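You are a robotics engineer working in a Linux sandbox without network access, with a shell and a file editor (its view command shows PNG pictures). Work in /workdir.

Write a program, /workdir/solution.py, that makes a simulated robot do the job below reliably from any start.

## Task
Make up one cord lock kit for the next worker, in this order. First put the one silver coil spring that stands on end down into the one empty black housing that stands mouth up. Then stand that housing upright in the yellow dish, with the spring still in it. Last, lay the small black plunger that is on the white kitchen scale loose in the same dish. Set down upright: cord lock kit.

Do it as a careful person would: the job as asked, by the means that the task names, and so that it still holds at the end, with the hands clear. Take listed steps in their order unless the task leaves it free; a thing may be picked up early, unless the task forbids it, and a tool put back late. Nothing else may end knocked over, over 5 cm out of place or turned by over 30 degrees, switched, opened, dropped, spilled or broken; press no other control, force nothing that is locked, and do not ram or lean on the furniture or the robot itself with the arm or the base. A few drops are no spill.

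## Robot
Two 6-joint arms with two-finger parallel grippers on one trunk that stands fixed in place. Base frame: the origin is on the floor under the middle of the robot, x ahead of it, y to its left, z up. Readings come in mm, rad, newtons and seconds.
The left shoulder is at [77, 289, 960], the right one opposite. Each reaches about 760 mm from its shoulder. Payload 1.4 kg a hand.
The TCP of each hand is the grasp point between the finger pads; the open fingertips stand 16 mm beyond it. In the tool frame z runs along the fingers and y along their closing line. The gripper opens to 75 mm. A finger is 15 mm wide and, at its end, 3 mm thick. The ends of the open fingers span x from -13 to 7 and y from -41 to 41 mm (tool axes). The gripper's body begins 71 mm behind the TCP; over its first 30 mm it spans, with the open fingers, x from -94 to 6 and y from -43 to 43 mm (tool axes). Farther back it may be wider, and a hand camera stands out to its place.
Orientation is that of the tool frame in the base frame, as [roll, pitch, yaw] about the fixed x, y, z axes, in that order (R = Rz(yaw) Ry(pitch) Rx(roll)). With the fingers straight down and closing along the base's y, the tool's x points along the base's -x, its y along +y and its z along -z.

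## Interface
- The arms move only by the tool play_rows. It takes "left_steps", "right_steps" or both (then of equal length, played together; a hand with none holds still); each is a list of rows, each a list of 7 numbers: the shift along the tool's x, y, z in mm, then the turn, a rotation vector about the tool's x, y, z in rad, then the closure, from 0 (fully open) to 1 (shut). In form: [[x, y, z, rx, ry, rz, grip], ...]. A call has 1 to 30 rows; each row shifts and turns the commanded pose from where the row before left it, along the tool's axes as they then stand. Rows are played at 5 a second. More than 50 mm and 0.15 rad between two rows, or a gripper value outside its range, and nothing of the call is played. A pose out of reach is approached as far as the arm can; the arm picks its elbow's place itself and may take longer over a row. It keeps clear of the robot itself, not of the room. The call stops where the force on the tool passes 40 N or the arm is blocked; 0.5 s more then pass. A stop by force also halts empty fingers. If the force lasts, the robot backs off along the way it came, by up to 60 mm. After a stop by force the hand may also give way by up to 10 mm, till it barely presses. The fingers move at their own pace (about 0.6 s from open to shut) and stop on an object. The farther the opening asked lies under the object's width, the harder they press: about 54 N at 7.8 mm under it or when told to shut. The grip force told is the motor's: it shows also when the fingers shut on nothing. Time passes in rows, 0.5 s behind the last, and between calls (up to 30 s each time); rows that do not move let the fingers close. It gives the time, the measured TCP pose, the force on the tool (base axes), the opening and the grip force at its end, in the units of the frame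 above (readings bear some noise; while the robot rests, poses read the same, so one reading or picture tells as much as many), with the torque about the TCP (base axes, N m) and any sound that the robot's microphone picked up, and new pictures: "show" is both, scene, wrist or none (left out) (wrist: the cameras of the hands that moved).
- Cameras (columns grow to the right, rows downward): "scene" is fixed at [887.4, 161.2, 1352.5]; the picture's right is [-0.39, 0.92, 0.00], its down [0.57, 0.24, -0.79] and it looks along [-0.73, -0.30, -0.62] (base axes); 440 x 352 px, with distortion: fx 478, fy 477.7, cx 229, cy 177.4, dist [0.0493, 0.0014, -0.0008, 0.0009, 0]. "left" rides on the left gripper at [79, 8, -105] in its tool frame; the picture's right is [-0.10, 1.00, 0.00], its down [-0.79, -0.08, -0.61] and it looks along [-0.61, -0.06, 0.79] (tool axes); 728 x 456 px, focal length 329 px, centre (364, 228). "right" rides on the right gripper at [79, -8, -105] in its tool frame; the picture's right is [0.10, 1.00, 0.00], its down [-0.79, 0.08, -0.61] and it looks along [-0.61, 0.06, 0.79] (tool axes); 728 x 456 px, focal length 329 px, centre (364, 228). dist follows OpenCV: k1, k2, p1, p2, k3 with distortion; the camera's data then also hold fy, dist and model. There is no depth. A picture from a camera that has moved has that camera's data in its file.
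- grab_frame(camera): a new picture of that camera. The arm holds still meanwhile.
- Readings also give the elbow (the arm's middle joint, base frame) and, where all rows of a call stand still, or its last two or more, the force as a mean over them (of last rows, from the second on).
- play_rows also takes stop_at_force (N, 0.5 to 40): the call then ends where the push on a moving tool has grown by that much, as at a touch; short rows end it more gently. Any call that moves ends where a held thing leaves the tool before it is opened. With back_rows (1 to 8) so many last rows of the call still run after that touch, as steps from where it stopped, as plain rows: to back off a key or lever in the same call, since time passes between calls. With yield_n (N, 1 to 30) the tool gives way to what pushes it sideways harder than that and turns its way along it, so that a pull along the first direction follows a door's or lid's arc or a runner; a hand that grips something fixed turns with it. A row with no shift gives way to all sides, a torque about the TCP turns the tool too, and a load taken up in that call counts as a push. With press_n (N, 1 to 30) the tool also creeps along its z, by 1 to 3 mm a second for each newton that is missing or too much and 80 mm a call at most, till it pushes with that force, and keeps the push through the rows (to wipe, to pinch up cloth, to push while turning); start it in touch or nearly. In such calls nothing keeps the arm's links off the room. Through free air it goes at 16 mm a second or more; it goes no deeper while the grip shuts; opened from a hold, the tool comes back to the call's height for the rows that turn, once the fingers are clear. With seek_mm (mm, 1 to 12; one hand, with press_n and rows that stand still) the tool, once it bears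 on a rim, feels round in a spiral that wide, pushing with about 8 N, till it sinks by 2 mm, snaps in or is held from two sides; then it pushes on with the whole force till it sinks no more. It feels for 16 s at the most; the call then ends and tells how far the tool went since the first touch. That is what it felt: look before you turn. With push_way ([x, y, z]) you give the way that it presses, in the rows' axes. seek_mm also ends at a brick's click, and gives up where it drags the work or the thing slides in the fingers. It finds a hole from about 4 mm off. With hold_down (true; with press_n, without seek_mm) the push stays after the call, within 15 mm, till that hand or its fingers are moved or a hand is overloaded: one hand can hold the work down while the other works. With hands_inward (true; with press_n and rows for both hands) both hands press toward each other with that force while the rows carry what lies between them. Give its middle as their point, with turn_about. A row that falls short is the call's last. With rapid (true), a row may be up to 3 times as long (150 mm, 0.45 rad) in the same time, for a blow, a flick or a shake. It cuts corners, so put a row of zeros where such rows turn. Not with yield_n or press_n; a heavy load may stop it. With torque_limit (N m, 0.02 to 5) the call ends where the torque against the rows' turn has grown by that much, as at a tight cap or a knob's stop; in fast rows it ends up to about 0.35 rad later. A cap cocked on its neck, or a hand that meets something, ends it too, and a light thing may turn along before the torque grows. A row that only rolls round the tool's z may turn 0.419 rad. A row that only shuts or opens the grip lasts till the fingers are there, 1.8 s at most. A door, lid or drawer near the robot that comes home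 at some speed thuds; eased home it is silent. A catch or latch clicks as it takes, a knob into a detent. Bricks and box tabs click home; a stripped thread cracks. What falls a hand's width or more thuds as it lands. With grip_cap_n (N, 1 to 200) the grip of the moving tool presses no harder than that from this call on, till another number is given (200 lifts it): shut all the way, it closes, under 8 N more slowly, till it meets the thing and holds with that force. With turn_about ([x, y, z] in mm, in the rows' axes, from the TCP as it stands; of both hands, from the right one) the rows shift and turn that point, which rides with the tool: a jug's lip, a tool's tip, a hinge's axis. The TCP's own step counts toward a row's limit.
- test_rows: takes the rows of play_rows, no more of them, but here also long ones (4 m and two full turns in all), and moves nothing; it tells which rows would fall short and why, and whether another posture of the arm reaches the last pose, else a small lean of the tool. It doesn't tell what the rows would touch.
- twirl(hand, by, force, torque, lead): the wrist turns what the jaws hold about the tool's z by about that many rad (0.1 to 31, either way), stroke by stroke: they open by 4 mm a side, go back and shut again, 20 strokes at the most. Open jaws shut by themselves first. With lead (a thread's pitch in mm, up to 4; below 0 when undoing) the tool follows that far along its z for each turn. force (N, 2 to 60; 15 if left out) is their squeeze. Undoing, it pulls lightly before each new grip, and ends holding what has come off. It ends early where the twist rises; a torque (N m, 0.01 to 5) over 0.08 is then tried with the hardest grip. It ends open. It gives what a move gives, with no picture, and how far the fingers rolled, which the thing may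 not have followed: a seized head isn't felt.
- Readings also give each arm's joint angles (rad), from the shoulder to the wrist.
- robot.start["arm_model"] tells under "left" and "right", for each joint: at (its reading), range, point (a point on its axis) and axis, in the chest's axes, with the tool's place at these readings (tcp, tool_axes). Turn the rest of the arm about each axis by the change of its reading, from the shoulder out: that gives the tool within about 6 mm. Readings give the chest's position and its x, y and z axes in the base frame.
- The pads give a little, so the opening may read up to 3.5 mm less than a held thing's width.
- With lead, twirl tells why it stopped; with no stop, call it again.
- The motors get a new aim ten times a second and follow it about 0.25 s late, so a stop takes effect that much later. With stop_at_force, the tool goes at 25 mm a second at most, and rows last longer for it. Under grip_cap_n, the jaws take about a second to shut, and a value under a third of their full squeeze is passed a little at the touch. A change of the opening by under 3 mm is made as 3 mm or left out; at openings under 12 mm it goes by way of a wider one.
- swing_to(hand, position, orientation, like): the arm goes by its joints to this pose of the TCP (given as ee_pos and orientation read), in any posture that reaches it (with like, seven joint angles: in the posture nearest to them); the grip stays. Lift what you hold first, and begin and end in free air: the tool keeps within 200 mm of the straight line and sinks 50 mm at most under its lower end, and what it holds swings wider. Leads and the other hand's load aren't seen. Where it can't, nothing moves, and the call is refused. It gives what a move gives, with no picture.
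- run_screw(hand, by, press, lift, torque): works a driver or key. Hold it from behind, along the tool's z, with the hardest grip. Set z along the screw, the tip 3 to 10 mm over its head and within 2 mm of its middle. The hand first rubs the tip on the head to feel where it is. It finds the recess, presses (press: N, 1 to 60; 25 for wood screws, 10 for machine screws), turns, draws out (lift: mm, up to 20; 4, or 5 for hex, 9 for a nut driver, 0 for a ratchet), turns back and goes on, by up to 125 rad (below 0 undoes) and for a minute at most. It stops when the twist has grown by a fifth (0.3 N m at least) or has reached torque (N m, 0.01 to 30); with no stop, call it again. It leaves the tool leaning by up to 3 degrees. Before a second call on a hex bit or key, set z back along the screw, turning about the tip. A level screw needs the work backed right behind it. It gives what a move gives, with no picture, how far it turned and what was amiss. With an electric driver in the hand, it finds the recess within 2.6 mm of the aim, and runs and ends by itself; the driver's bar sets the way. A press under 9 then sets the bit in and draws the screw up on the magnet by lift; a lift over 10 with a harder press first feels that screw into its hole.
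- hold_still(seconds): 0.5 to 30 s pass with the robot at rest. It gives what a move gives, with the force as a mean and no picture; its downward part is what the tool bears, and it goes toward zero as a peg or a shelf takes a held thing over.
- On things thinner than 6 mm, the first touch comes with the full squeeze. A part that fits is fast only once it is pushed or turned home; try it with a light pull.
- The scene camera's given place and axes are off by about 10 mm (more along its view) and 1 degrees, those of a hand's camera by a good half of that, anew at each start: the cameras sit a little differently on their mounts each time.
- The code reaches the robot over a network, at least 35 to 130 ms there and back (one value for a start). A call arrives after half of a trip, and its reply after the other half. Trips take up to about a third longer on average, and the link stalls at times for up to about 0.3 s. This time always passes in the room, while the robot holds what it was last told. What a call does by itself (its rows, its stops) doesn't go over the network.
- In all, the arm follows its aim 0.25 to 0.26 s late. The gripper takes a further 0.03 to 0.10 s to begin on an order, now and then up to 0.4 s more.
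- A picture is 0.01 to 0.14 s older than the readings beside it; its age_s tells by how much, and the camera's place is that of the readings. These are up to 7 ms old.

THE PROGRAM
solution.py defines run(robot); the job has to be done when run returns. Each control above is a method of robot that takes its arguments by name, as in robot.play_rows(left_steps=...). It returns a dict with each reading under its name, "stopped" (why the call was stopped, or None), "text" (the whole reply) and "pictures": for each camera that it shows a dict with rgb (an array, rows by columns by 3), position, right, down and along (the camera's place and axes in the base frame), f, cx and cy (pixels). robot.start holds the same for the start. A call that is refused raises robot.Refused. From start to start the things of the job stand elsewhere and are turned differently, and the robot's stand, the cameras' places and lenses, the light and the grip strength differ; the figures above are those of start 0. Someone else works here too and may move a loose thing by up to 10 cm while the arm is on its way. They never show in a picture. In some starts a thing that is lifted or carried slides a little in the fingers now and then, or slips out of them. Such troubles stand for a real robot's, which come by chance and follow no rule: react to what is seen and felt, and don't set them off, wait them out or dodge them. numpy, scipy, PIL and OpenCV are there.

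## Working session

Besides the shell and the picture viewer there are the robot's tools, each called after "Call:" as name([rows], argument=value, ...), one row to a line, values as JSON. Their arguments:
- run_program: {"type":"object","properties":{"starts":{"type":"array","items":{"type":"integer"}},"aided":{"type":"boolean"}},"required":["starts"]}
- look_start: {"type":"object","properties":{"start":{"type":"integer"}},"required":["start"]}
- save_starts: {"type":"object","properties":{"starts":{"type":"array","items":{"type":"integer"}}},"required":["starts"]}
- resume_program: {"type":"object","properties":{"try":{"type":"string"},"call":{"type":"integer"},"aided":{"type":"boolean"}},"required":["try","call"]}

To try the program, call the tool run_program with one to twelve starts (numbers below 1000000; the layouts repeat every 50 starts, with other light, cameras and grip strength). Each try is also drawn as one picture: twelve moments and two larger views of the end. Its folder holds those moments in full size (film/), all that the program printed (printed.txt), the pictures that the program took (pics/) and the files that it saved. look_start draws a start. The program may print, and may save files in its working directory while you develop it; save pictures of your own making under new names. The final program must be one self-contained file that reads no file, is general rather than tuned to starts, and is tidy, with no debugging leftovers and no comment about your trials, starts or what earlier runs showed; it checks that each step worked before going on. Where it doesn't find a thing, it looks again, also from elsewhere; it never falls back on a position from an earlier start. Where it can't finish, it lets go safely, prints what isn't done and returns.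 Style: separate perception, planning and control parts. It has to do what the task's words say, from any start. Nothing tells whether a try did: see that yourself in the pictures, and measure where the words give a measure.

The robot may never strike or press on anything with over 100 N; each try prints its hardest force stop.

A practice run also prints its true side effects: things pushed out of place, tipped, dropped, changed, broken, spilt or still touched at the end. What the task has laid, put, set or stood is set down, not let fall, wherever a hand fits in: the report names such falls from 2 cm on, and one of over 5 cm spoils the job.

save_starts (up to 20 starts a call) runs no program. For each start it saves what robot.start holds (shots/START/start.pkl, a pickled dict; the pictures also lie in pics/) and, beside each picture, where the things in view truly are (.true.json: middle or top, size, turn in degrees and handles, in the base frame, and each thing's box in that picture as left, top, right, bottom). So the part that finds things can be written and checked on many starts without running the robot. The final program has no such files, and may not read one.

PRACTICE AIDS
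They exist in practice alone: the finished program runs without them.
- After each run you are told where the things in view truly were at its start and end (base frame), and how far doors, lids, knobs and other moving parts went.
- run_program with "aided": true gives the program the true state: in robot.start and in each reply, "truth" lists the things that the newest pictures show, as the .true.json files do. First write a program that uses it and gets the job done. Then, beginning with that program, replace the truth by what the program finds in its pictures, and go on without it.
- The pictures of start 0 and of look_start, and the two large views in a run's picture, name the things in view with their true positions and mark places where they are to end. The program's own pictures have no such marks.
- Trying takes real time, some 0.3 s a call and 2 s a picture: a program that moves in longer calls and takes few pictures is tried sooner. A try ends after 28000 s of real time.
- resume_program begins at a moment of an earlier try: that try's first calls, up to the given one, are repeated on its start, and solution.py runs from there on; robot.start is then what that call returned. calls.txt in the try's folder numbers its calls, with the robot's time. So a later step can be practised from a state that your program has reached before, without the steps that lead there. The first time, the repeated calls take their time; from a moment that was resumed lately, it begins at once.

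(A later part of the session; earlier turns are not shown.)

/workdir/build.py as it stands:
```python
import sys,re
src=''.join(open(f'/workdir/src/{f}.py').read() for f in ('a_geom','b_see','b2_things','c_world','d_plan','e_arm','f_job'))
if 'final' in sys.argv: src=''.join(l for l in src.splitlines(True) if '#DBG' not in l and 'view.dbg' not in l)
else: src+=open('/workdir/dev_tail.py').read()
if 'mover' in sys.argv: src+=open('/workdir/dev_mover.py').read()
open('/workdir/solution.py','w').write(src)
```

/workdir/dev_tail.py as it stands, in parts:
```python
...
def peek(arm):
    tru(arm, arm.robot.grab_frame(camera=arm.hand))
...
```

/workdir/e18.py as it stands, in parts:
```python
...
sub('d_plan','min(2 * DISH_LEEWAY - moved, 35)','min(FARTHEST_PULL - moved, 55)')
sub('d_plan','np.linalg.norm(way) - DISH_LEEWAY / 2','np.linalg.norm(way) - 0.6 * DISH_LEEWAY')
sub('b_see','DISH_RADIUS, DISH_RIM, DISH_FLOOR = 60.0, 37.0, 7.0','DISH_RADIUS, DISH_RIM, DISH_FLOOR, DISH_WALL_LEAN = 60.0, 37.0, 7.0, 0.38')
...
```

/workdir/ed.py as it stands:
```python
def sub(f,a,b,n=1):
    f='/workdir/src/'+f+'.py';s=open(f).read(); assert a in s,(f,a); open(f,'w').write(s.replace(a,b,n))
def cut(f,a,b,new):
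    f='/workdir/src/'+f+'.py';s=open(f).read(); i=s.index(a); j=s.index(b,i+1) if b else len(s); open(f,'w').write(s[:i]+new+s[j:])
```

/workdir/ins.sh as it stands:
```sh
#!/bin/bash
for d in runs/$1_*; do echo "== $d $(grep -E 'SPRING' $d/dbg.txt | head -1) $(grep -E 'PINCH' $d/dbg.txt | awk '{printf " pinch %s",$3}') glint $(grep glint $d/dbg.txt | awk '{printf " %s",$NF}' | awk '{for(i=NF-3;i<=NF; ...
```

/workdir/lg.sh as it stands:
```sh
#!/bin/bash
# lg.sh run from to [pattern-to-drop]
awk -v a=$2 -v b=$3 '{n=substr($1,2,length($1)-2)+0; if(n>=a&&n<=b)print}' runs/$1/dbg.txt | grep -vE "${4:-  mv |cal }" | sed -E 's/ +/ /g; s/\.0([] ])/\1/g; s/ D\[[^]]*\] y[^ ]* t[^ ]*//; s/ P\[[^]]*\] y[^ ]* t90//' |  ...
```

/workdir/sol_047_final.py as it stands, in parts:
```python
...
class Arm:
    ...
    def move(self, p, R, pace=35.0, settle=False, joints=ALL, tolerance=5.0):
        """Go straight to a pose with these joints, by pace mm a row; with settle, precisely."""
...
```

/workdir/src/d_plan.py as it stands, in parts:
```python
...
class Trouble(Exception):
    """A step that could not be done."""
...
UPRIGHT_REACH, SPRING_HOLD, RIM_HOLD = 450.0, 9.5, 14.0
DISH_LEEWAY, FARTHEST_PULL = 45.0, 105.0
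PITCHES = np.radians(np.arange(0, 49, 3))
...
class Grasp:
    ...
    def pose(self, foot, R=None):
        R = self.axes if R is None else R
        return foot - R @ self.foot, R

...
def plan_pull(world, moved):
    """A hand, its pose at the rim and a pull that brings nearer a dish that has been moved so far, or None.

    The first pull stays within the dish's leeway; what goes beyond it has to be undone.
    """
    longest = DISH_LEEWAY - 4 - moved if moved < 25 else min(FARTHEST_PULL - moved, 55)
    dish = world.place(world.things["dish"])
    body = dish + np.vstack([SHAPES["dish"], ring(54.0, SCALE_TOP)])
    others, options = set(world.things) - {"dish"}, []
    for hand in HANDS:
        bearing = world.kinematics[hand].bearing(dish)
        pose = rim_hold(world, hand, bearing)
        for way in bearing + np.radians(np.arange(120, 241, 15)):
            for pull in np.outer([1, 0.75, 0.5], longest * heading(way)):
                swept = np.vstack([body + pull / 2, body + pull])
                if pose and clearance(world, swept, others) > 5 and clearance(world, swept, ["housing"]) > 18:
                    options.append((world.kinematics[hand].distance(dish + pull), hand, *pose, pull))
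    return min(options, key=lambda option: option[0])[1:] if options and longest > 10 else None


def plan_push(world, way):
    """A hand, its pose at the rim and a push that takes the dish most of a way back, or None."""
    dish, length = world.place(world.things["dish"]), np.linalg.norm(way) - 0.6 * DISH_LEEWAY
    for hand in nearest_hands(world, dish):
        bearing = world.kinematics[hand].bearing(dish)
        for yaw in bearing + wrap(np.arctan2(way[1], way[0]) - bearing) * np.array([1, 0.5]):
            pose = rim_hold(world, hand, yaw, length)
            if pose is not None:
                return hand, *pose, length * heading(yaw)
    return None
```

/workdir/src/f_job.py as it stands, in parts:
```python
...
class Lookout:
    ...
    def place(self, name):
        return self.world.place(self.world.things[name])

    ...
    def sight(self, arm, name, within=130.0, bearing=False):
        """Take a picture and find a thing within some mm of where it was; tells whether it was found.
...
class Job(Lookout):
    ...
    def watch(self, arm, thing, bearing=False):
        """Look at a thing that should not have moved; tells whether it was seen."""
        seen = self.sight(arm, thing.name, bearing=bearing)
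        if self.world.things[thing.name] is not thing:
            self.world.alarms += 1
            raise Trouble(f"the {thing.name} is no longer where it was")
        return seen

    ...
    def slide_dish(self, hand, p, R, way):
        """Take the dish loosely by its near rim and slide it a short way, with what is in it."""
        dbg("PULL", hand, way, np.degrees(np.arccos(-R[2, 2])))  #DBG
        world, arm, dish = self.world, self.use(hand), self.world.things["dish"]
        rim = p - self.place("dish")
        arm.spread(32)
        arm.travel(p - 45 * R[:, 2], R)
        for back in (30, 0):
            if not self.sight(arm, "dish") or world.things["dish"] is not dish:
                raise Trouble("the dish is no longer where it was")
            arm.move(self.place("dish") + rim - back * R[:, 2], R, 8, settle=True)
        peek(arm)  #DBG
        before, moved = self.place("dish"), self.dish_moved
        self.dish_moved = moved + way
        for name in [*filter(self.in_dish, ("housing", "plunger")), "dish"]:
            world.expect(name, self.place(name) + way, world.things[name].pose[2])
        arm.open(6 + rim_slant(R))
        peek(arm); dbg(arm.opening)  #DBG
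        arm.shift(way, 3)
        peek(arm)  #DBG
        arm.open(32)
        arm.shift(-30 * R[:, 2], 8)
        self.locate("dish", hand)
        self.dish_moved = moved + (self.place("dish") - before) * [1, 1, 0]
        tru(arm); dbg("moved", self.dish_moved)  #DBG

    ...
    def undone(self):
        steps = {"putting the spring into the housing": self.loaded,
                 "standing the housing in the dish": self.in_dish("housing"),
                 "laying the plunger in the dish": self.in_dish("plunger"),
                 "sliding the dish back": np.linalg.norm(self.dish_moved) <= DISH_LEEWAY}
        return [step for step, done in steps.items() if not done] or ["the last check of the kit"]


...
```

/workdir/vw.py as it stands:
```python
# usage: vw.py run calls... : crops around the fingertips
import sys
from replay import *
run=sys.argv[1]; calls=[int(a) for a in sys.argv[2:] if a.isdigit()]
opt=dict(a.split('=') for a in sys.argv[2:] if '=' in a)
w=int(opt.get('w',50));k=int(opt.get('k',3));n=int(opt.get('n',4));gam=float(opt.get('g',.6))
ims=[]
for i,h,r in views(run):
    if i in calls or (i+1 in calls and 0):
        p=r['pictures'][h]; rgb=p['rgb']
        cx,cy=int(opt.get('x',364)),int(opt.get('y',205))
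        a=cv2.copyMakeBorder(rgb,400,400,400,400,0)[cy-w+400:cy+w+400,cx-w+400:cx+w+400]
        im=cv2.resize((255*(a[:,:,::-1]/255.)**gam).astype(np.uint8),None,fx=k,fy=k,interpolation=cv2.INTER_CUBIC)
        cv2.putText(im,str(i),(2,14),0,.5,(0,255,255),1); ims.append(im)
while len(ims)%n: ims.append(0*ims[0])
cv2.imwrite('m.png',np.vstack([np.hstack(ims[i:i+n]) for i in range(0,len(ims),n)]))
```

```bash
cd /workdir && grep -E "truth|PULL|moved|see dish|mv" runs/051_start148/dbg.txt | awk '{n=substr($1,2,length($1)-2)+0; if(n>=171&&n<=238)print}' | sed -E 's/ +/ /g; s/ S\[.*//; s/lag \[[^]]*\]//' | cut -c1-90; python vw.py runs/051_start148 175 177 179 181 200 202 204 206 225 227 229 231 372 374 376 378 w=100 k=2 n=4 g=0.7
```

```text
[171] see dish [ 0.7 0.4 -1.7] 0 0
[171] PULL right [-38.8 -13.2 0.0] 45.00
[172] mv r 14 False  miss [ 0.5 -0.7 3.3]
[173] see dish [-3.0 3.1 -0.7] 0 0
[174] mv r 3 True  miss [ 2.2 -0.2 4.7]
[175] see dish [ 0.5 -0.7 0.4] 0 0
[176] mv r 4 True  miss [-2.4 -0.3 -7.5]
[177] truth D[782.0 -37.0 757.0] y-177.0 tNone
[179] truth D[776.0 -37.0 757.0] y-175.0 tNone
[180] mv r 14 False  miss [ 0.4 -1.0 -0.9]
[181] truth D[749.0 -47.0 765.0] y-173.0 tNone
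[183] mv r 4 False  miss [-0.3 -1.3 -2.4]
[184] mv r 2 False  miss [-1.0 -0.6 -2.0]
[185] mv r 15 False  miss [1.4 2.0 7.7]
[186] see dish [3.8 0.4 0.6] 0 0
[187] mv r 2 False  miss [ 0.1 -2.1 1.5]
[188] see dish [-0.9 0.3 -1.1] 0 0
[188] truth D[747.0 -48.0 757.0] y-173.0 tNone
[188] moved [-33.9 -12.7 0.0]
[189] mv r 8 False  miss [-3.2 0.2 -0.6]
[191] mv r 7 False  miss [ 1.0 -1.1 -0.2]
[193] mv r 11 False  miss [ 2.3 -1.0 3.6]
[194] see dish [-1.0 -1.1 0.1] 0 0
[195] mv r 2 False  miss [1.0 0.6 2.1]
[196] see dish [-0.3 0.6 -0.7] 0 0
[196] PULL right [-52.1 -17.6 0.0] 33.00
[197] mv r 13 False  miss [1.1 1.0 1.1]
[198] see dish [-2.0 3.4 -1.6] 0 0
[199] mv r 2 True  miss [ 0.4 -0.6 -0.8]
[200] see dish [ 1.0 -0.1 0.2] 0 0
[201] mv r 4 True  miss [ 2.8 -0.2 7.5]
[202] truth D[746.0 -48.0 757.0] y-173.0 tNone
[204] truth D[743.0 -49.0 757.0] y-173.0 tNone
[205] mv r 19 False  miss [-3.4 -0.7 -3.7]
[206] truth D[749.0 -47.0 757.0] y-173.0 tNone
[208] mv r 4 False  miss [-3.1 -0.2 -2.1]
[209] mv r 2 False  miss [-2.2 -0.1 -2.8]
[210] mv r 15 False  miss [-0.7 0.6 -0.5]
[211] see dish [51.2 17.3 1.1] 0 0
[212] mv r 3 False  miss [0.7 0.3 0.7]
[213] see dish [ 0.3 -0.2 -1.0] 0 0
[213] truth D[749.0 -47.0 757.0] y-173.0 tNone
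[213] moved [-32.1 -12.7 0.0]
[214] mv r 8 False  miss [-0.6 1.7 -1.1]
[216] mv r 7 False  miss [ 0.8 -0.2 -0.5]
[218] mv r 11 False  miss [ 3.7 -1.3 1.2]
[219] see dish [-0.2 -1.0 0.3] 0 0
[220] mv r 2 False  miss [ 1.2 -0.2 0.0]
[221] see dish [-0.4 0.9 -0.6] 0 0
[221] PULL right [-52.1 -17.7 0.0] 36.00
[222] mv r 13 False  miss [-1.9 0.5 -2.6]
[223] see dish [-2.3 3.1 -0.3] 0 0
[224] mv r 2 True  miss [-0.5 -0.4 -0.2]
[225] see dish [ 0.1 -1.0 0.1] 0 0
[226] mv r 4 True  miss [ 2.1 -0.7 3.7]
[227] truth D[748.0 -46.0 757.0] y-172.0 tNone
[229] truth D[747.0 -47.0 758.0] y-172.0 tNone
[230] mv r 19 False  miss [-0.1 -1.5 -1.8]
[231] truth D[705.0 -65.0 764.0] y-173.0 tNone
[233] mv r 4 False  miss [-2.2 -0.3 -4.7]
[234] mv r 2 False  miss [-3.0 -1.8 -4.2]
[235] mv r 15 False  miss [ 1.0 1.3 -1.0]
[236] see dish [ 6.4 -1.0 1.0] 0 0
[237] mv r 2 False  miss [ 1.2 0.6 -5.0]
[238] see dish [-1.8 -0.5 0.7] 0 0
[238] truth D[704.0 -66.0 757.0] y-173.0 tNone
[238] moved [-76.7 -29.9 0.0]
```

View /workdir/m.png

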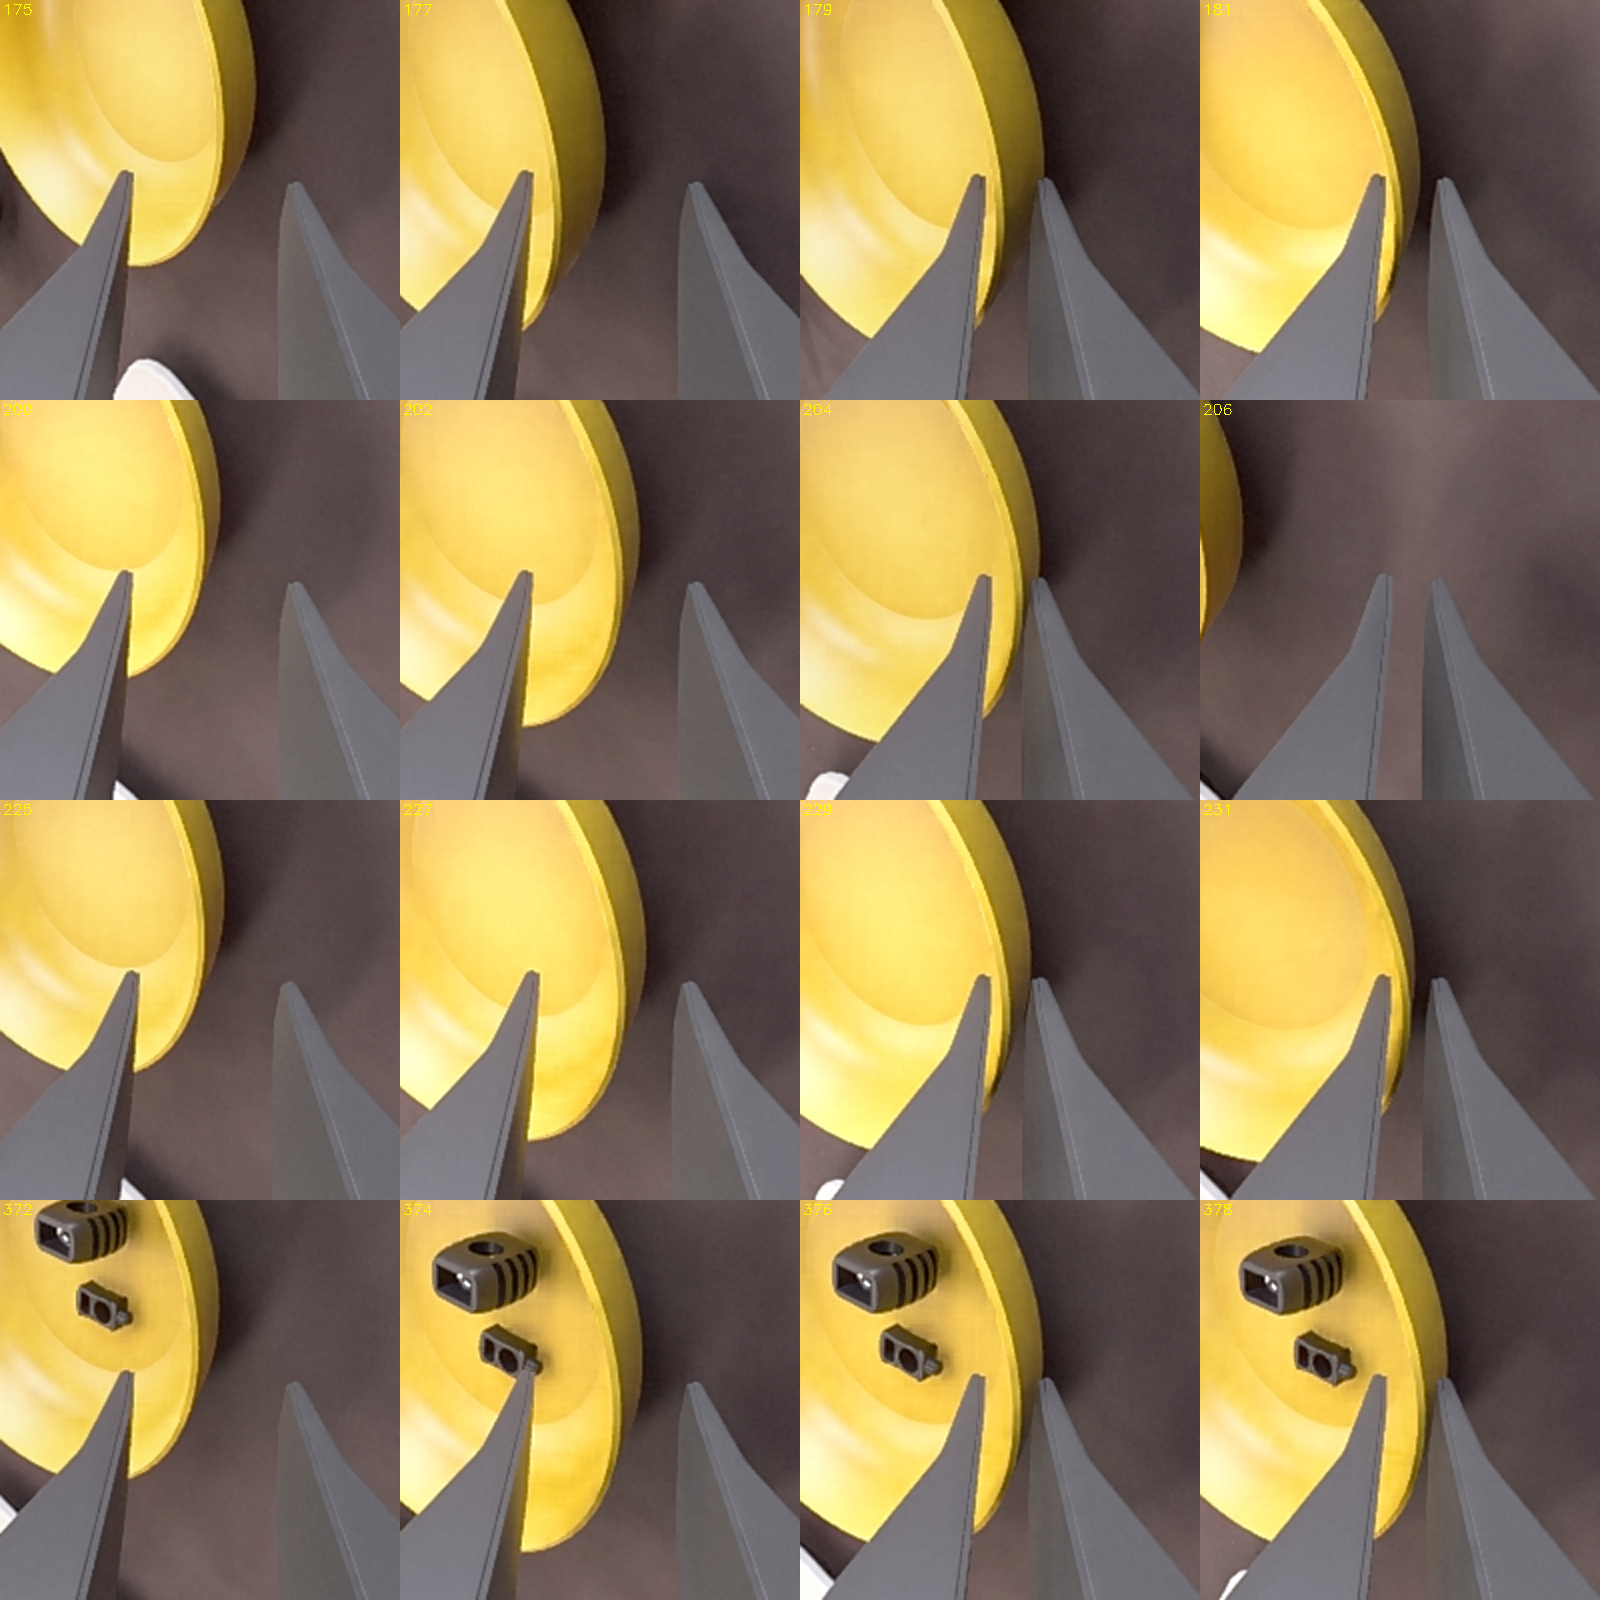

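```bash
cd /workdir && cat > e19.py <<'E'
from ed import *
sub('d_plan','DISH_LEEWAY, FARTHEST_PULL = 45.0, 105.0','DISH_LEEWAY, FARTHEST_PULL = 38.0, 105.0')
sub('d_plan','longest = DISH_LEEWAY - 4 - moved if moved < 25 else min(FARTHEST_PULL - moved, 55)','longest = DISH_LEEWAY - 4 if moved < 10 else min(FARTHEST_PULL - moved, 55)')
sub('d_plan','np.linalg.norm(way) - 0.6 * DISH_LEEWAY','np.linalg.norm(way) - DISH_LEEWAY / 2')
sub('f_job','''        for back in (30, 0):
            if not self.sight(arm, "dish") or world.things["dish"] is not dish:
                raise Trouble("the dish is no longer where it was")
            arm.move(self.place("dish") + rim - back * R[:, 2], R, 8, settle=True)
        peek(arm)  #DBG
''','''        for back in (30, 0, 0, 0, 0):
            if not self.watch(arm, dish):
                raise Trouble("the dish is no longer in view")
            p = self.place("dish") + rim - back * R[:, 2]
            if np.linalg.norm(p - arm.pose()[0]) < 3:
                break
            arm.move(p, R, 5)
        peek(arm)  #DBG
''')
E
python e19.py && python build.py && python t9.py 9 14 16 17 43 48; grep -n "mv" runs/051_start148/dbg.txt | grep True | sed -E 's/ +/ /g' | cut -c1-130 | tail -32
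```

```text
 9 T r p 0 by  61 S r p 0 room  35  30 hroom  53 PULL r 33 PULL r 27 | H r p39 off    0 | P l p12>48 o23 off   21 sep 28 z6 PUSH r 30 [56.76 22.61  0.  ] [-74.41 -29.64   0.  ] 2.3s
14 MOVE [-30.   0.] T r p 0 by -27 S r p 0 room  84  78 hroom  81 PULL r 33 PULL r 27 | H r p39 off    0 | P l p18>45 o23 off   20 sep 28 z5 PUSH r 30 [56.37 23.56  0.  ] [-73.9  -30.89   0.  ] 1.5s
16 MOVE [-145.  -39.] T r p42 by -56 S r p 0 room  37  33 hroom  36 PULL r 30 | H r p45 off    0 | P l p15>48 o23 off   20 sep 27 z5 2.1s
17 T r p 0 by -70 S r p 0 room   6   4 hroom   8 PULL l 33 | H l p45 off   77 | P l p 0>48 o23 off   18 sep 41 z7 2.0s
43 MOVE [-145.  -39.] T r p42 by -56 S r p 0 room  24  18 hroom  50 PULL r 33 | H r p45 off    0 PT l p15 by  41 mv40 | P r p33>48 o23 off    0 sep 28 z3 2.1s
48 MOVE [-87. -23.] T r p12 by  45 S r p 0 room  46  42 hroom  44 PULL r 51 PULL r 39 PULL r 27 | H r p45 off    0 PT l p27 by  39 mv40 | P r p39>48 o23 off    0 sep 33 z2 PUSH r 45 [78.46 28.6   0.  ] [-96.31 -35.1    0.  ] 2.4s
149:[135] mv r 2 True lag [-0.3 3.6 -9.7 4.6 1.6 0.7] miss [1.9 0.2 0.3]
153:[137] mv r 1 True lag [-1.4 0.4 -4.0 -2.2 -4.2 -3.6] miss [ 1.3 -0.2 0.3]
157:[139] mv r 1 True lag [ -1.7 1.2 -14.8 7.3 0.7 -1.1] miss [ 0.1 0.7 -2.0]
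173:[152] mv r 4 True lag [ 0.3 6.7 -19.1 7.8 -0.0 0.5] miss [-0.2 -0.4 -0.3]
175:[154] mv r 3 True lag [ 2.7 9.3 -15.9 5.2 1.4 4.0] miss [ 1.1 -1.0 1.4]
178:[156] mv r 1 True lag [ 2.8 10.4 -22.2 12.0 -0.5 0.4] miss [ 0.4 -1.2 0.2]
197:[174] mv r 3 True lag [ 1.5 10.0 -10.0 6.1 1.0 -3.9] miss [ 2.2 -0.2 4.7]
199:[176] mv r 4 True lag [ 1.8 4.9 -35.3 20.6 3.7 -1.2] miss [-2.4 -0.3 -7.5]
224:[199] mv r 2 True lag [ 2.7 8.9 -28.1 18.5 3.5 -0.4] miss [ 0.4 -0.6 -0.8]
226:[201] mv r 4 True lag [ 1.8 18.5 -21.5 14.0 0.4 -2.2] miss [ 2.8 -0.2 7.5]
251:[224] mv r 2 True lag [ 2.1 11.4 -24.7 10.0 1.4 0.0] miss [-0.5 -0.4 -0.2]
253:[226] mv r 4 True lag [ 3.0 10.7 -12.9 7.7 1.2 1.2] miss [ 2.1 -0.7 3.7]
282:[253] mv r 4 True lag [ -2.5 5.6 -12.8 2.5 -5.8 -2.8] miss [ 1.1 0.7 -0.5]
284:[255] mv r 4 True lag [ -1.9 3.3 -12.4 8.6 -2.1 -1.4] miss [ 1.9 0.9 -0.4]
286:[257] mv r 3 True lag [-3.9 1.9 -6.3 -0.8 -5.1 -2.1] miss [ 2.0 1.1 -0.5]
289:[259] mv r 1 True lag [-3.0 2.0 -9.7 6.3 -5.7 -3.9] miss [ 1.7 0.5 -0.3]
292:[261] mv r 1 True lag [ -2.8 1.1 -10.3 0.3 -5.7 -2.6] miss [-0.3 0.2 -1.6]
302:[269] mv r 7 True lag [ 0.9 4.5 -15.1 7.6 -0.2 -4.6] miss [ 0.1 -0.9 -0.4]
332:[294] mv l 4 True lag [ 0.5 -3.5 10.9 -12.0 0.6 2.7] miss [0.1 0.3 0.7]
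334:[296] mv l 4 True lag [-1.3 -2.6 8.9 -5.8 0.2 2.3] miss [ 1.0 -0.9 0.6]
336:[298] mv l 2 True lag [ 0.1 -2.3 1.8 0.1 -2.2 0.1] miss [-0.3 0.6 -1.2]
341:[301] mv l 1 True lag [-1.5 -0.4 0.0 -0.5 0.3 1.7] miss [-0.6 -0.8 -0.5]
344:[303] mv l 2 True lag [-1.6 -0.2 3.8 0.0 0.4 2.3] miss [ 0.9 -0.3 1.0]
351:[308] mv l 1 True lag [ 0.3 -11.0 11.8 -7.2 2.5 0.3] miss [-0.3 -0.0 -3.1]
387:[341] mv r 5 True lag [ -1.2 15.2 -31.5 15.6 -2.8 -4.7] miss [-1.0 0.3 1.1]
389:[343] mv r 4 True lag [ -0.7 11.5 -19.6 10.3 -3.9 -3.3] miss [ 0.8 -0.3 2.4]
391:[345] mv r 3 True lag [ -0.1 14.2 -30.6 14.5 -4.5 -5.3] miss [-1.1 -0.6 0.1]
396:[348] mv r 1 True lag [ -0.5 10.2 -19.1 9.5 -4.8 -3.5] miss [ 0.7 -0.4 1.3]
399:[350] mv r 4 True lag [ -0.1 10.3 -13.8 5.7 -3.0 -3.4] miss [1.4 0.1 2.6]
409:[358] mv r 7 True lag [ 1.0 7.8 -19.7 7.0 1.4 -3.3] miss [-0.8 -0.3 -1.5]
424:[371] mv r 2 True lag [ 3.1 7.1 -24.7 9.9 2.1 -4.4] miss [-1.6 -1.3 -3.1]
426:[373] mv r 4 True lag [ 2.8 8.5 -18.4 9.1 6.6 -1.9] miss [0.9 0.0 0.5]
```

```bash
cd /workdir && cat > e20.py <<'E'
from ed import *
sub('d_plan','longest = DISH_LEEWAY - 4 if moved < 10 else min(FARTHEST_PULL - moved, 55)','longest = min(DISH_LEEWAY - 4, FARTHEST_PULL - moved)')
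sub('d_plan','''    """A hand, its pose at the rim and a pull that brings nearer a dish that has been moved so far, or None.

    The first pull stays within the dish's leeway; what goes beyond it has to be undone.
    """''','''    """A hand, its pose at the rim and a short pull that brings nearer a dish that has been moved so far, or None."""''')
sub('f_job','if not self.watch(arm, dish):\n                raise Trouble("the dish is no longer in view")','if not self.watch(arm, dish) and back:\n                raise Trouble("the dish is no longer in view")')
E
python e20.py && python build.py && python t9.py 9 14 16 17 43 48
```

```text
 9 T r p 0 by  61 S r p 0 room  35  30 hroom  53 PULL r 33 PULL r 27 | H r p42 off    0 | P l p12>48 o23 off   21 sep 32 z6 PUSH r 30 [39.2  15.62  0.  ] [-56.86 -22.65   0.  ] 2.2s
14 MOVE [-30.   0.] T r p 0 by -27 S r p 0 room  84  78 hroom  81 PULL r 33 PULL r 27 | H r p42 off    0 | P l p18>48 o23 off   20 sep 29 z5 PUSH r 30 [38.94 16.27  0.  ] [-56.47 -23.6    0.  ] 1.8s
16 MOVE [-145.  -39.] T r p42 by -56 S r p 0 room  37  33 hroom  36 PULL r 30 | H r p45 off    0 | P l p15>48 o23 off   20 sep 27 z5 2.2s
17 T r p 0 by -70 S r p 0 room   6   4 hroom   8 PULL l 33 | H l p45 off   77 | P l p 0>48 o23 off   18 sep 41 z7 2.1s
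43 MOVE [-145.  -39.] T r p42 by -56 S r p 0 room  24  18 hroom  50 PULL r 33 | H r p45 off    0 PT l p15 by  41 mv40 | P r p33>48 o23 off    0 sep 28 z3 2.2s
48 MOVE [-87. -23.] T r p12 by  45 S r p 0 room  46  42 hroom  44 PULL r 51 PULL r 39 PULL r 33 | H r p45 off    0 PT l p27 by  39 mv40 | P r p39>48 o23 off    0 sep 28 z2 PUSH r 45 [68.4  24.93  0.  ] [-86.25 -31.43   0.  ] 2.5s
```

Call:
run_program(starts=[448,414,443,416,438,449,425,436], aided=true)

```text
start 448: the program ran to its end; ended at 842 s after 429 calls; force stops 0; side effects: none; picture: runs/052_start448/film.png
truly, at the start (base frame, mm): coil spring middle [469.0, -61.0, 758.0], turned -159.0 degrees; housing pocket top [480.0, -19.0, 752.0], turned -7.0 degrees; cord lock housing with spring middle [480.0, -19.0, 762.0], turned -7.0 degrees; yellow dish top [782.0, -37.0, 757.0], turned -177.0 degrees; cord lock plunger middle [585.0, 120.0, 771.0], turned 90.0 degrees; kitchen scale middle [619.0, 150.0, 759.0], turned 90.0 degrees; kitchen scale tare button middle [705.0, 205.0, 769.0], slid to -0.0 (shut 0.0, open 2.0)
truly, at the end (base frame, mm): housing pocket top [758.0, -50.0, 759.0], turned 26.0 degrees; cord lock housing with spring middle [758.0, -50.0, 769.0], turned 26.0 degrees; yellow dish top [759.0, -32.0, 757.0], turned -167.0 degrees; cord lock plunger middle [739.0, -25.0, 760.0], turned 117.0 degrees
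truly, parts that move: kitchen scale tare button slides from 0 (shut) to 2 (open) mm: -0 at the start, -0 to -0 on the way, -0 at the end

start 414: the program ran to its end; ended at 642 s after 305 calls; force stops 0; side effects: none; picture: runs/052_start414/film.png
truly, at the start (base frame, mm): coil spring middle [458.0, -169.0, 758.0], turned -61.0 degrees; housing pocket top [446.0, -63.0, 752.0], turned 61.0 degrees; cord lock housing with spring middle [446.0, -63.0, 762.0], turned 61.0 degrees; yellow dish top [718.0, -25.0, 757.0], turned -168.0 degrees; cord lock plunger middle [561.0, 120.0, 771.0], turned 90.0 degrees; kitchen scale middle [595.0, 150.0, 759.0], turned 90.0 degrees; yellow parts dish middle [718.0, -25.0, 769.0], turned -168.0 degrees
truly, at the end (base frame, mm): housing pocket top [684.0, -57.0, 759.0], turned 23.0 degrees; cord lock housing with spring middle [684.0, -57.0, 769.0], turned 23.0 degrees; yellow dish top [689.0, -37.0, 757.0], turned -168.0 degrees; cord lock plunger middle [673.0, -29.0, 760.0], turned 113.0 degrees
truly, parts that move: kitchen scale tare button slides from 0 (shut) to 2 (open) mm: -0 at the start, -0 to -0 on the way, -0 at the end

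start 443: the program ran to its end; ended at 640 s after 311 calls; force stops 0; side effects: none; picture: runs/052_start443/film.png
truly, at the start (base frame, mm): coil spring middle [371.0, -100.0, 758.0], turned 168.0 degrees; housing pocket top [560.0, -20.0, 752.0], turned 90.0 degrees; cord lock housing with spring middle [560.0, -20.0, 762.0], turned 90.0 degrees; yellow dish top [715.0, -36.0, 757.0], turned 2.0 degrees; cord lock plunger middle [546.0, 120.0, 771.0], turned 90.0 degrees; kitchen scale middle [580.0, 150.0, 759.0], turned 90.0 degrees; kitchen scale tare button middle [666.0, 205.0, 769.0], slid to -0.0 (shut 0.0, open 2.0)
truly, at the end (base frame, mm): housing pocket top [691.0, -55.0, 759.0], turned 26.0 degrees; cord lock housing with spring middle [691.0, -55.0, 769.0], turned 26.0 degrees; yellow dish top [693.0, -36.0, 757.0], turned 15.0 degrees; cord lock plunger middle [676.0, -25.0, 760.0], turned 62.0 degrees
truly, parts that move: kitchen scale tare button slides from 0 (shut) to 2 (open) mm: -0 at the start, -0 to -0 on the way, -0 at the end; cord lock button slides from 0 (shut) to 4 (open) mm: -0 at the start, -0 to -0 on the way, -0 at the end

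start 416: the program ran to its end; ended at 601 s after 278 calls; force stops 0; side effects: none; picture: runs/052_start416/film.png
truly, at the start (base frame, mm): coil spring middle [426.0, -119.0, 758.0], turned -59.0 degrees; housing pocket top [559.0, -20.0, 752.0], turned 90.0 degrees; cord lock housing with spring middle [559.0, -20.0, 762.0], turned 90.0 degrees; yellow dish top [702.0, -33.0, 757.0], turned -79.0 degrees; cord lock plunger middle [545.0, 120.0, 771.0], turned 90.0 degrees; kitchen scale middle [579.0, 150.0, 759.0], turned 90.0 degrees; kitchen scale tare button middle [665.0, 205.0, 769.0], slid to -0.0 (shut 0.0, open 2.0)
truly, at the end (base frame, mm): housing pocket top [665.0, -60.0, 759.0], turned 21.0 degrees; cord lock housing with spring middle [665.0, -60.0, 769.0], turned 21.0 degrees; yellow dish top [671.0, -40.0, 757.0], turned -71.0 degrees; cord lock plunger middle [670.0, -25.0, 760.0], turned 69.0 degrees; kitchen scale middle [579.0, 150.0, 759.0], turned 90.0 degrees
truly, parts that move: kitchen scale tare button slides from 0 (shut) to 2 (open) mm: -0 at the start, -0 to -0 on the way, -0 at the end; cord lock button slides from 0 (shut) to 4 (open) mm: -0 at the start, -0 to -0 on the way, -0 at the end

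start 438: the program ran to its end; ended at 602 s after 287 calls; force stops 0; side effects: none; picture: runs/052_start438/film.png
truly, at the start (base frame, mm): coil spring middle [391.0, -185.0, 758.0], turned 54.0 degrees; housing pocket top [302.0, -201.0, 752.0], turned -41.0 degrees; cord lock housing with spring middle [302.0, -201.0, 762.0], turned -41.0 degrees; yellow dish top [609.0, -56.0, 757.0], turned 16.0 degrees; cord lock plunger middle [366.0, 40.0, 771.0], turned 90.0 degrees; kitchen scale middle [400.0, 70.0, 759.0], turned 90.0 degrees; kitchen scale tare button middle [486.0, 125.0, 769.0], slid to -0.0 (shut 0.0, open 2.0); bottle cap middle [600.0, 220.0, 940.0], turned 90.0 degrees; green drinking bottle middle [600.0, 220.0, 849.0], turned 90.0 degrees; yellow parts dish middle [609.0, -56.0, 769.0], turned 16.0 degrees; hand brush middle [700.0, -220.0, 789.0], turned 180.0 degrees
truly, at the end (base frame, mm): coil spring middle [607.0, -73.0, 768.0], turned 61.0 degrees; housing pocket top [607.0, -73.0, 759.0], turned 25.0 degrees; cord lock housing with spring middle [607.0, -73.0, 769.0], turned 25.0 degrees; yellow dish top [609.0, -56.0, 757.0], turned 16.0 degrees; cord lock plunger middle [584.0, -54.0, 760.0], turned 114.0 degrees; bottle cap middle [600.0, 220.0, 940.0], turned 90.0 degrees; green drinking bottle middle [600.0, 220.0, 849.0], turned 90.0 degrees; kitchen scale tare button middle [486.0, 125.0, 769.0], slid to -0.0 (shut 0.0, open 2.0); kitchen scale middle [400.0, 70.0, 759.0], turned 90.0 degrees
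truly, parts that move: kitchen scale tare button slides from 0 (shut) to 2 (open) mm: -0 at the start, -0 to -0 on the way, -0 at the end

start 449: the program ran to its end; ended at 443 s after 207 calls; force stops 0; side effects: none; picture: runs/052_start449/film.png
truly, at the start (base frame, mm): coil spring middle [413.0, -70.0, 758.0], turned 100.0 degrees; housing pocket top [418.0, 107.0, 752.0], turned -104.0 degrees; cord lock housing with spring middle [418.0, 107.0, 762.0], turned -104.0 degrees; yellow dish top [566.0, 85.0, 757.0], turned 10.0 degrees; cord lock plunger middle [366.0, 229.0, 771.0], turned 90.0 degrees; kitchen scale middle [400.0, 259.0, 759.0], turned 90.0 degrees; kitchen scale tare button middle [486.0, 314.0, 769.0], slid to -0.0 (shut 0.0, open 2.0); bottle cap middle [600.0, 409.0, 940.0], turned 90.0 degrees; yellow parts dish middle [566.0, 85.0, 769.0], turned 10.0 degrees; green drinking bottle middle [600.0, 409.0, 849.0], turned 90.0 degrees; hand brush middle [700.0, -31.0, 789.0], turned 180.0 degrees
truly, at the end (base frame, mm): housing pocket top [554.0, 75.0, 759.0], turned -23.0 degrees; cord lock housing with spring middle [554.0, 75.0, 769.0], turned -23.0 degrees; yellow dish top [566.0, 85.0, 757.0], turned 10.0 degrees; cord lock plunger middle [558.0, 106.0, 760.0], turned 73.0 degrees; kitchen scale middle [400.0, 259.0, 759.0], turned 90.0 degrees; kitchen scale tare button middle [486.0, 314.0, 769.0], slid to -0.0 (shut 0.0, open 2.0); green drinking bottle middle [600.0, 409.0, 849.0], turned 90.0 degrees
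truly, parts that move: kitchen scale tare button slides from 0 (shut) to 2 (open) mm: -0 at the start, -0 to -0 on the way, -0 at the end

start 425: the program ran to its end; ended at 512 s after 234 calls; force stops 0; side effects: none; picture: runs/052_start425/film.png
truly, at the start (base frame, mm): coil spring middle [348.0, -3.0, 758.0], turned -17.0 degrees; housing pocket top [404.0, -121.0, 752.0], turned -4.0 degrees; cord lock housing with spring middle [404.0, -121.0, 762.0], turned -4.0 degrees; yellow dish top [520.0, -62.0, 757.0], turned -10.0 degrees; cord lock plunger middle [366.0, 76.0, 771.0], turned 90.0 degrees; kitchen scale middle [400.0, 106.0, 759.0], turned 90.0 degrees; kitchen scale tare button middle [486.0, 161.0, 769.0], slid to -0.0 (shut 0.0, open 2.0); yellow parts dish middle [520.0, -62.0, 769.0], turned -10.0 degrees; bottle cap middle [600.0, 256.0, 940.0], turned 90.0 degrees; green drinking bottle middle [600.0, 256.0, 849.0], turned 90.0 degrees; hand brush middle [700.0, -184.0, 789.0], turned 180.0 degrees
truly, at the end (base frame, mm): coil spring middle [523.0, -78.0, 768.0], turned -35.0 degrees; housing pocket top [523.0, -78.0, 759.0], turned 27.0 degrees; cord lock housing with spring middle [523.0, -78.0, 769.0], turned 27.0 degrees; yellow dish top [520.0, -62.0, 757.0], turned -10.0 degrees; cord lock plunger middle [500.0, -57.0, 760.0], turned 118.0 degrees; bottle cap middle [600.0, 256.0, 940.0], turned 90.0 degrees; kitchen scale tare button middle [486.0, 161.0, 769.0], slid to -0.0 (shut 0.0, open 2.0); green drinking bottle middle [600.0, 256.0, 849.0], turned 90.0 degrees; kitchen scale middle [400.0, 106.0, 759.0], turned 90.0 degrees; cord lock housing middle [615.0, 577.0, 756.0], turned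 79.0 degrees
truly, parts that move: kitchen scale tare button slides from 0 (shut) to 2 (open) mm: -0 at the start, -0 to -0 on the way, -0 at the end
189 the plunger is no longer where it was

start 436: the program ran to its end; ended at 436 s after 201 calls; force stops 0; side effects: none; picture: runs/052_start436/film.png
truly, at the start (base frame, mm): coil spring middle [356.0, -44.0, 758.0], turned 67.0 degrees; housing pocket top [389.0, -145.0, 752.0], turned 107.0 degrees; cord lock housing with spring middle [389.0, -145.0, 762.0], turned 107.0 degrees; yellow dish top [584.0, -123.0, 757.0], turned -87.0 degrees; cord lock plunger middle [366.0, 31.0, 771.0], turned 90.0 degrees; kitchen scale middle [400.0, 61.0, 759.0], turned 90.0 degrees; kitchen scale tare button middle [486.0, 116.0, 769.0], slid to -0.0 (shut 0.0, open 2.0); yellow parts dish middle [584.0, -123.0, 769.0], turned -87.0 degrees; hand brush middle [700.0, -229.0, 789.0], turned 180.0 degrees; bottle cap middle [600.0, 211.0, 940.0], turned 90.0 degrees; green drinking bottle middle [600.0, 211.0, 849.0], turned 90.0 degrees
truly, at the end (base frame, mm): coil spring middle [583.0, -139.0, 768.0], turned 64.0 degrees; housing pocket top [582.0, -139.0, 759.0], turned 19.0 degrees; cord lock housing with spring middle [582.0, -139.0, 769.0], turned 19.0 degrees; yellow dish top [584.0, -123.0, 757.0], turned -87.0 degrees; cord lock plunger middle [565.0, -115.0, 760.0], turned 107.0 degrees; bottle cap middle [600.0, 211.0, 940.0], turned 90.0 degrees; green drinking bottle middle [600.0, 211.0, 849.0], turned 90.0 degrees; kitchen scale tare button middle [486.0, 116.0, 769.0], slid to -0.0 (shut 0.0, open 2.0); kitchen scale middle [400.0, 61.0, 759.0], turned 90.0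 degrees; cord lock housing middle [615.0, 527.0, 756.0], turned 79.0 degrees; cord lock plunger middle [606.0, 555.0, 753.0], turned 119.0 degrees; cord lock plunger middle [630.0, 509.0, 753.0], turned 169.0 degrees; cord lock housing middle [640.0, 490.0, 756.0], turned 119.0 degrees; cord lock plunger middle [624.0, 551.0, 759.0], turned -11.0 degrees; cord lock plunger middle [624.0, 551.0, 753.0], turned -74.0 degrees; hand brush middle [700.0, -229.0, 789.0], turned 180.0 degrees
truly, parts that move: kitchen scale tare button slides from 0 (shut) to 2 (open) mm: -0 at the start, -0 to -0 on the way, -0 at the end
```

```bash
cd /workdir && ./ins.sh 052; for r in runs/052_*; do echo == $r; cat $r/printed.txt; grep -E "foot|PULL|moved|TROUBLE" $r/dbg.txt | sed -E 's/ +/ /g' | cut -c1-120; done; ./lg.sh 052_start425 170 215
```

```text
== runs/052_start414 [60] SPRING right [0.0 0.3]  pinch 0.00 glint  0.67 0.74 0.72 0.74
[98] aim [ 0.5 -0.2 6.8] :: 4.50F:-0.6/4.2 5.80T:0.7/6.4 5.80T:0.1/7.8 5.80T:-1.0/7.4
== runs/052_start416 [66] SPRING right [ 0.0 -0.0]  pinch 0.00 glint  0.78 1.92 0.94 0.83
[115] aim [-1.0 0.0 5.1] :: 4.50F:-0.1/2.6 5.80F:-0.6/4.8 5.80T:-1.1/7.1 5.80T:0.1/4.4
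== runs/052_start425 [62] SPRING right [ 0.0 -0.6]  pinch 0.00 glint  1.24 1.53 1.04 1.68
[99] aim [-0.1 0.0 6.1] :: 4.50F:0.0/4.2
== runs/052_start436 [62] SPRING right [0.0 0.4]  pinch 0.00 glint  1.52 3.20 1.28 1.16
[101] aim [-0.2 -0.1 6.2] :: 4.50F:-0.1/4.2
== runs/052_start438 [100] SPRING right [ 0.0 -0.2]  pinch 0.00 glint  2.95 2.62 1.26 3.00
[141] aim [-0.5 0.1 6.1] :: 4.50F:-0.5/4.3 5.80T:-1.6/5.9 5.80T:0.4/5.0
== runs/052_start443 [65] SPRING right [0.0 1.1]  pinch 0.00 glint  2.73 1.97 0.95 0.80
[106] aim [0.1 0.1 7.1] :: 4.50F:-0.6/4.0 5.80T:-0.6/5.9
== runs/052_start448 [67] SPRING right [0.0 0.8]  pinch 0.00 glint  1.53 0.64 0.64 0.65
[113] aim [-0.2 -0.1 5.4] :: 4.50F:-0.1/3.6
== runs/052_start449 [62] SPRING left [15.0 -0.0]  pinch 0.00 glint  2.61 3.43 3.72 2.39
[101] aim [-0.7 0.2 5.8] :: 4.50F:-0.5/3.8 5.80T:0.3/5.1
== runs/052_start414
[91] foot [ 0.0 0.0 24.4]
[93] foot [-0.0 0.0 24.4] (-0.15000000000000002, 0.0051050456)
[133] PULL right [-31.4 -13.1 0.0] 33.00
[156] moved [-29.5 -13.9 0.0]
== runs/052_start416
[100] foot [ 1.3 0.0 25.3]
[102] foot [ 1.3 0.0 25.3] (-0.15000000000000002, 0.010002784)
[152] PULL right [-31.9 -11.8 0.0] 30.00
[170] moved [-33.2 -6.4 0.0]
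== runs/052_start425
189 the plunger is no longer where it was
[92] foot [ 2.4 0.0 24.9]
[94] foot [ 0.4 0.0 24.9] (-4.4, 0.011802929)
[189] TROUBLE the plunger is no longer where it was
== runs/052_start436
[90] foot [ 1.0 0.0 25.9]
[92] foot [ 1.2 0.0 25.9] (0.35, 0.00881146)
== runs/052_start438
[132] foot [-1.0 0.0 25.6]
[134] foot [-1.0 0.0 25.6] (0.09999999999999998, 0.009213949)
== runs/052_start443
[99] foot [ 0.8 0.0 26.0]
[101] foot [ 1.0 0.0 26.0] (0.35, 0.0073449677)
[135] PULL right [-31.8 -12.0 0.0] 33.00
[153] moved [-27.1 -8.3 0.0]
[161] PULL right [-31.7 -12.3 0.0] 24.00
[181] moved [-64.0 -17.6 0.0]
[284] PULL right [45.6 12.5 0.0] 30.00
[304] moved [-22.6 -5.0 0.0]
== runs/052_start448
[105] foot [ 1.9 0.0 25.0]
[107] foot [ 1.8 0.0 25.0] (-0.15000000000000002, 0.004626419)
[144] PULL right [-32.0 -11.5 0.0] 48.00
[167] moved [-22.1 -9.3 0.0]
[175] PULL right [-32.0 -11.5 0.0] 39.00
[198] moved [-38.2 -19.4 0.0]
[206] PULL right [-32.1 -11.3 0.0] 36.00
[228] moved [-64.0 -32.2 0.0]
[236] PULL right [-31.5 -11.1 0.0] 27.00
[256] moved [-94.3 -42.6 0.0]
[401] PULL right [77.0 34.8 0.0] 39.00
[422] moved [-19.2 -8.7 0.0]
== runs/052_start449
[93] foot [ 3.1 0.0 26.4]
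[95] foot [ 2.7 0.0 26.4] (-0.9, 0.007917071)
[171] see plunger [-1.4 0.7 -0] 180 0.49
[173] see plunger [ 4.2 -1.9 -0] -179 0.38
[173] PLUNGER right 3.00 23.00
[175] see plunger [-0.2 -0.1 -0] -180 0.34
[178] see plunger [-1.6 0.5 -0] -180 0.34
[180] see plunger [ 0.1 0.6 -0] -180 0.33
[182] feel plunger 0.15 [1.5 1.3 3.5]
[183] see plunger NOT FOUND 1.26
[183] felt 1.00 749.67 [-0 0.1 0.4]
[185] see plunger [ 0 0.3 -0] 178 0.28
[185] take plunger miss [-1.8 0 -0]
[187] see plunger [ 0.1 -0.1 -0] 176 0.67
[187] take plunger miss [-0.5 1 0.5]
[189] see plunger [ 6.7 3.3 -0] -130 0.61
[189] TROUBLE the plunger is no longer where it was
[190] truth S[523 -78 768] y-35 t0 H[523 -78 769] y27 t0
[193] see housing [-0.8 -0 0] 28 0.82 glint 1.24
[195] see housing [-1 2.1 0] 26 0.80 glint 1.53
[197] see plunger [-6.2 -3.5 -0] -180 0.42
[199] see plunger [-2.1 1 -0] 179 0.42
[201] see plunger [ 3.7 -1.6 -0] -179 0.39
[201] PLUNGER right 3.00 23.00
[203] see plunger [-1.4 -0.2 -0] -180 0.37
[205] see plunger [-0.4 0.7 -0] -179 0.34
[207] see plunger [-0.1 0.8 -0] -180 0.35
[209] see plunger [-1.1 0.4 -0] 177 0.39
[209] take plunger miss [-0.5 0.8 1.1]
[211] see plunger [ 0.1 0.1 -0] -180 0.33
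[211] take plunger miss [-1.2 -0.7 -1.7]
[213] see plunger [ 0.2 0.1 -0] 179 0.31
[213] take plunger miss [-1 -0.6 -0.3]
[215] see plunger NOT FOUND 1.37
[215] take plunger miss [-1.6 -1.6 -0.7]
[215] truth S[523 -78 768] y-35 t0 H[523 -78 769] y27 t0
```

```bash
cd /workdir && python vw.py runs/052_start425 89 92 94 96 99 101 187 189 w=36 k=5 n=4 g=0.7; ./lg.sh 052_start425 86 102
```

```text
[87] see spring [ 0.4 0.2 -0] 0 0.39
[87] take spring miss [ 1.6 -0.2 2.1]
[89] see spring [ 0.1 0.7 -0] 0 0.29
[89] take spring miss [-0.6 -0.2 0.6]
[89] truth S[348 -3 758] y-17 t0 H[ 403 -121 762] y27 t0
[90] gripped spring 5.60 7.80 [ 0.4 -0 24.9]
[92] foot [ 2.4 0 24.9]
[92] truth S[347 -4 803] y-17 t0 H[ 403 -121 762] y27 t0
[94] see housing [ 0.7 -0.5 0] 27 0.81 glint 0.34
[94] foot [ 0.4 0 24.9] (-4.4, 0.011802929)
[97] mouth (array([-0.7, 0.2, 0]), 26)
[97] aim [-0.6 -0.3 12.4]
[97] truth S[ 403 -121 795] y-36 t0 H[ 403 -121 762] y27 t0
[99] mouth (array([-0.2, 0.5, 0]), 19)
[99] aim [-0.1 0 6.1]
[99] truth S[ 403 -121 788] y-36 t0 H[ 403 -121 762] y27 t0
[100] sink 4.50 False 0.04 4.19
[101] truth S[ 404 -121 778] y-36 t1 H[ 403 -121 762] y27 t0
```

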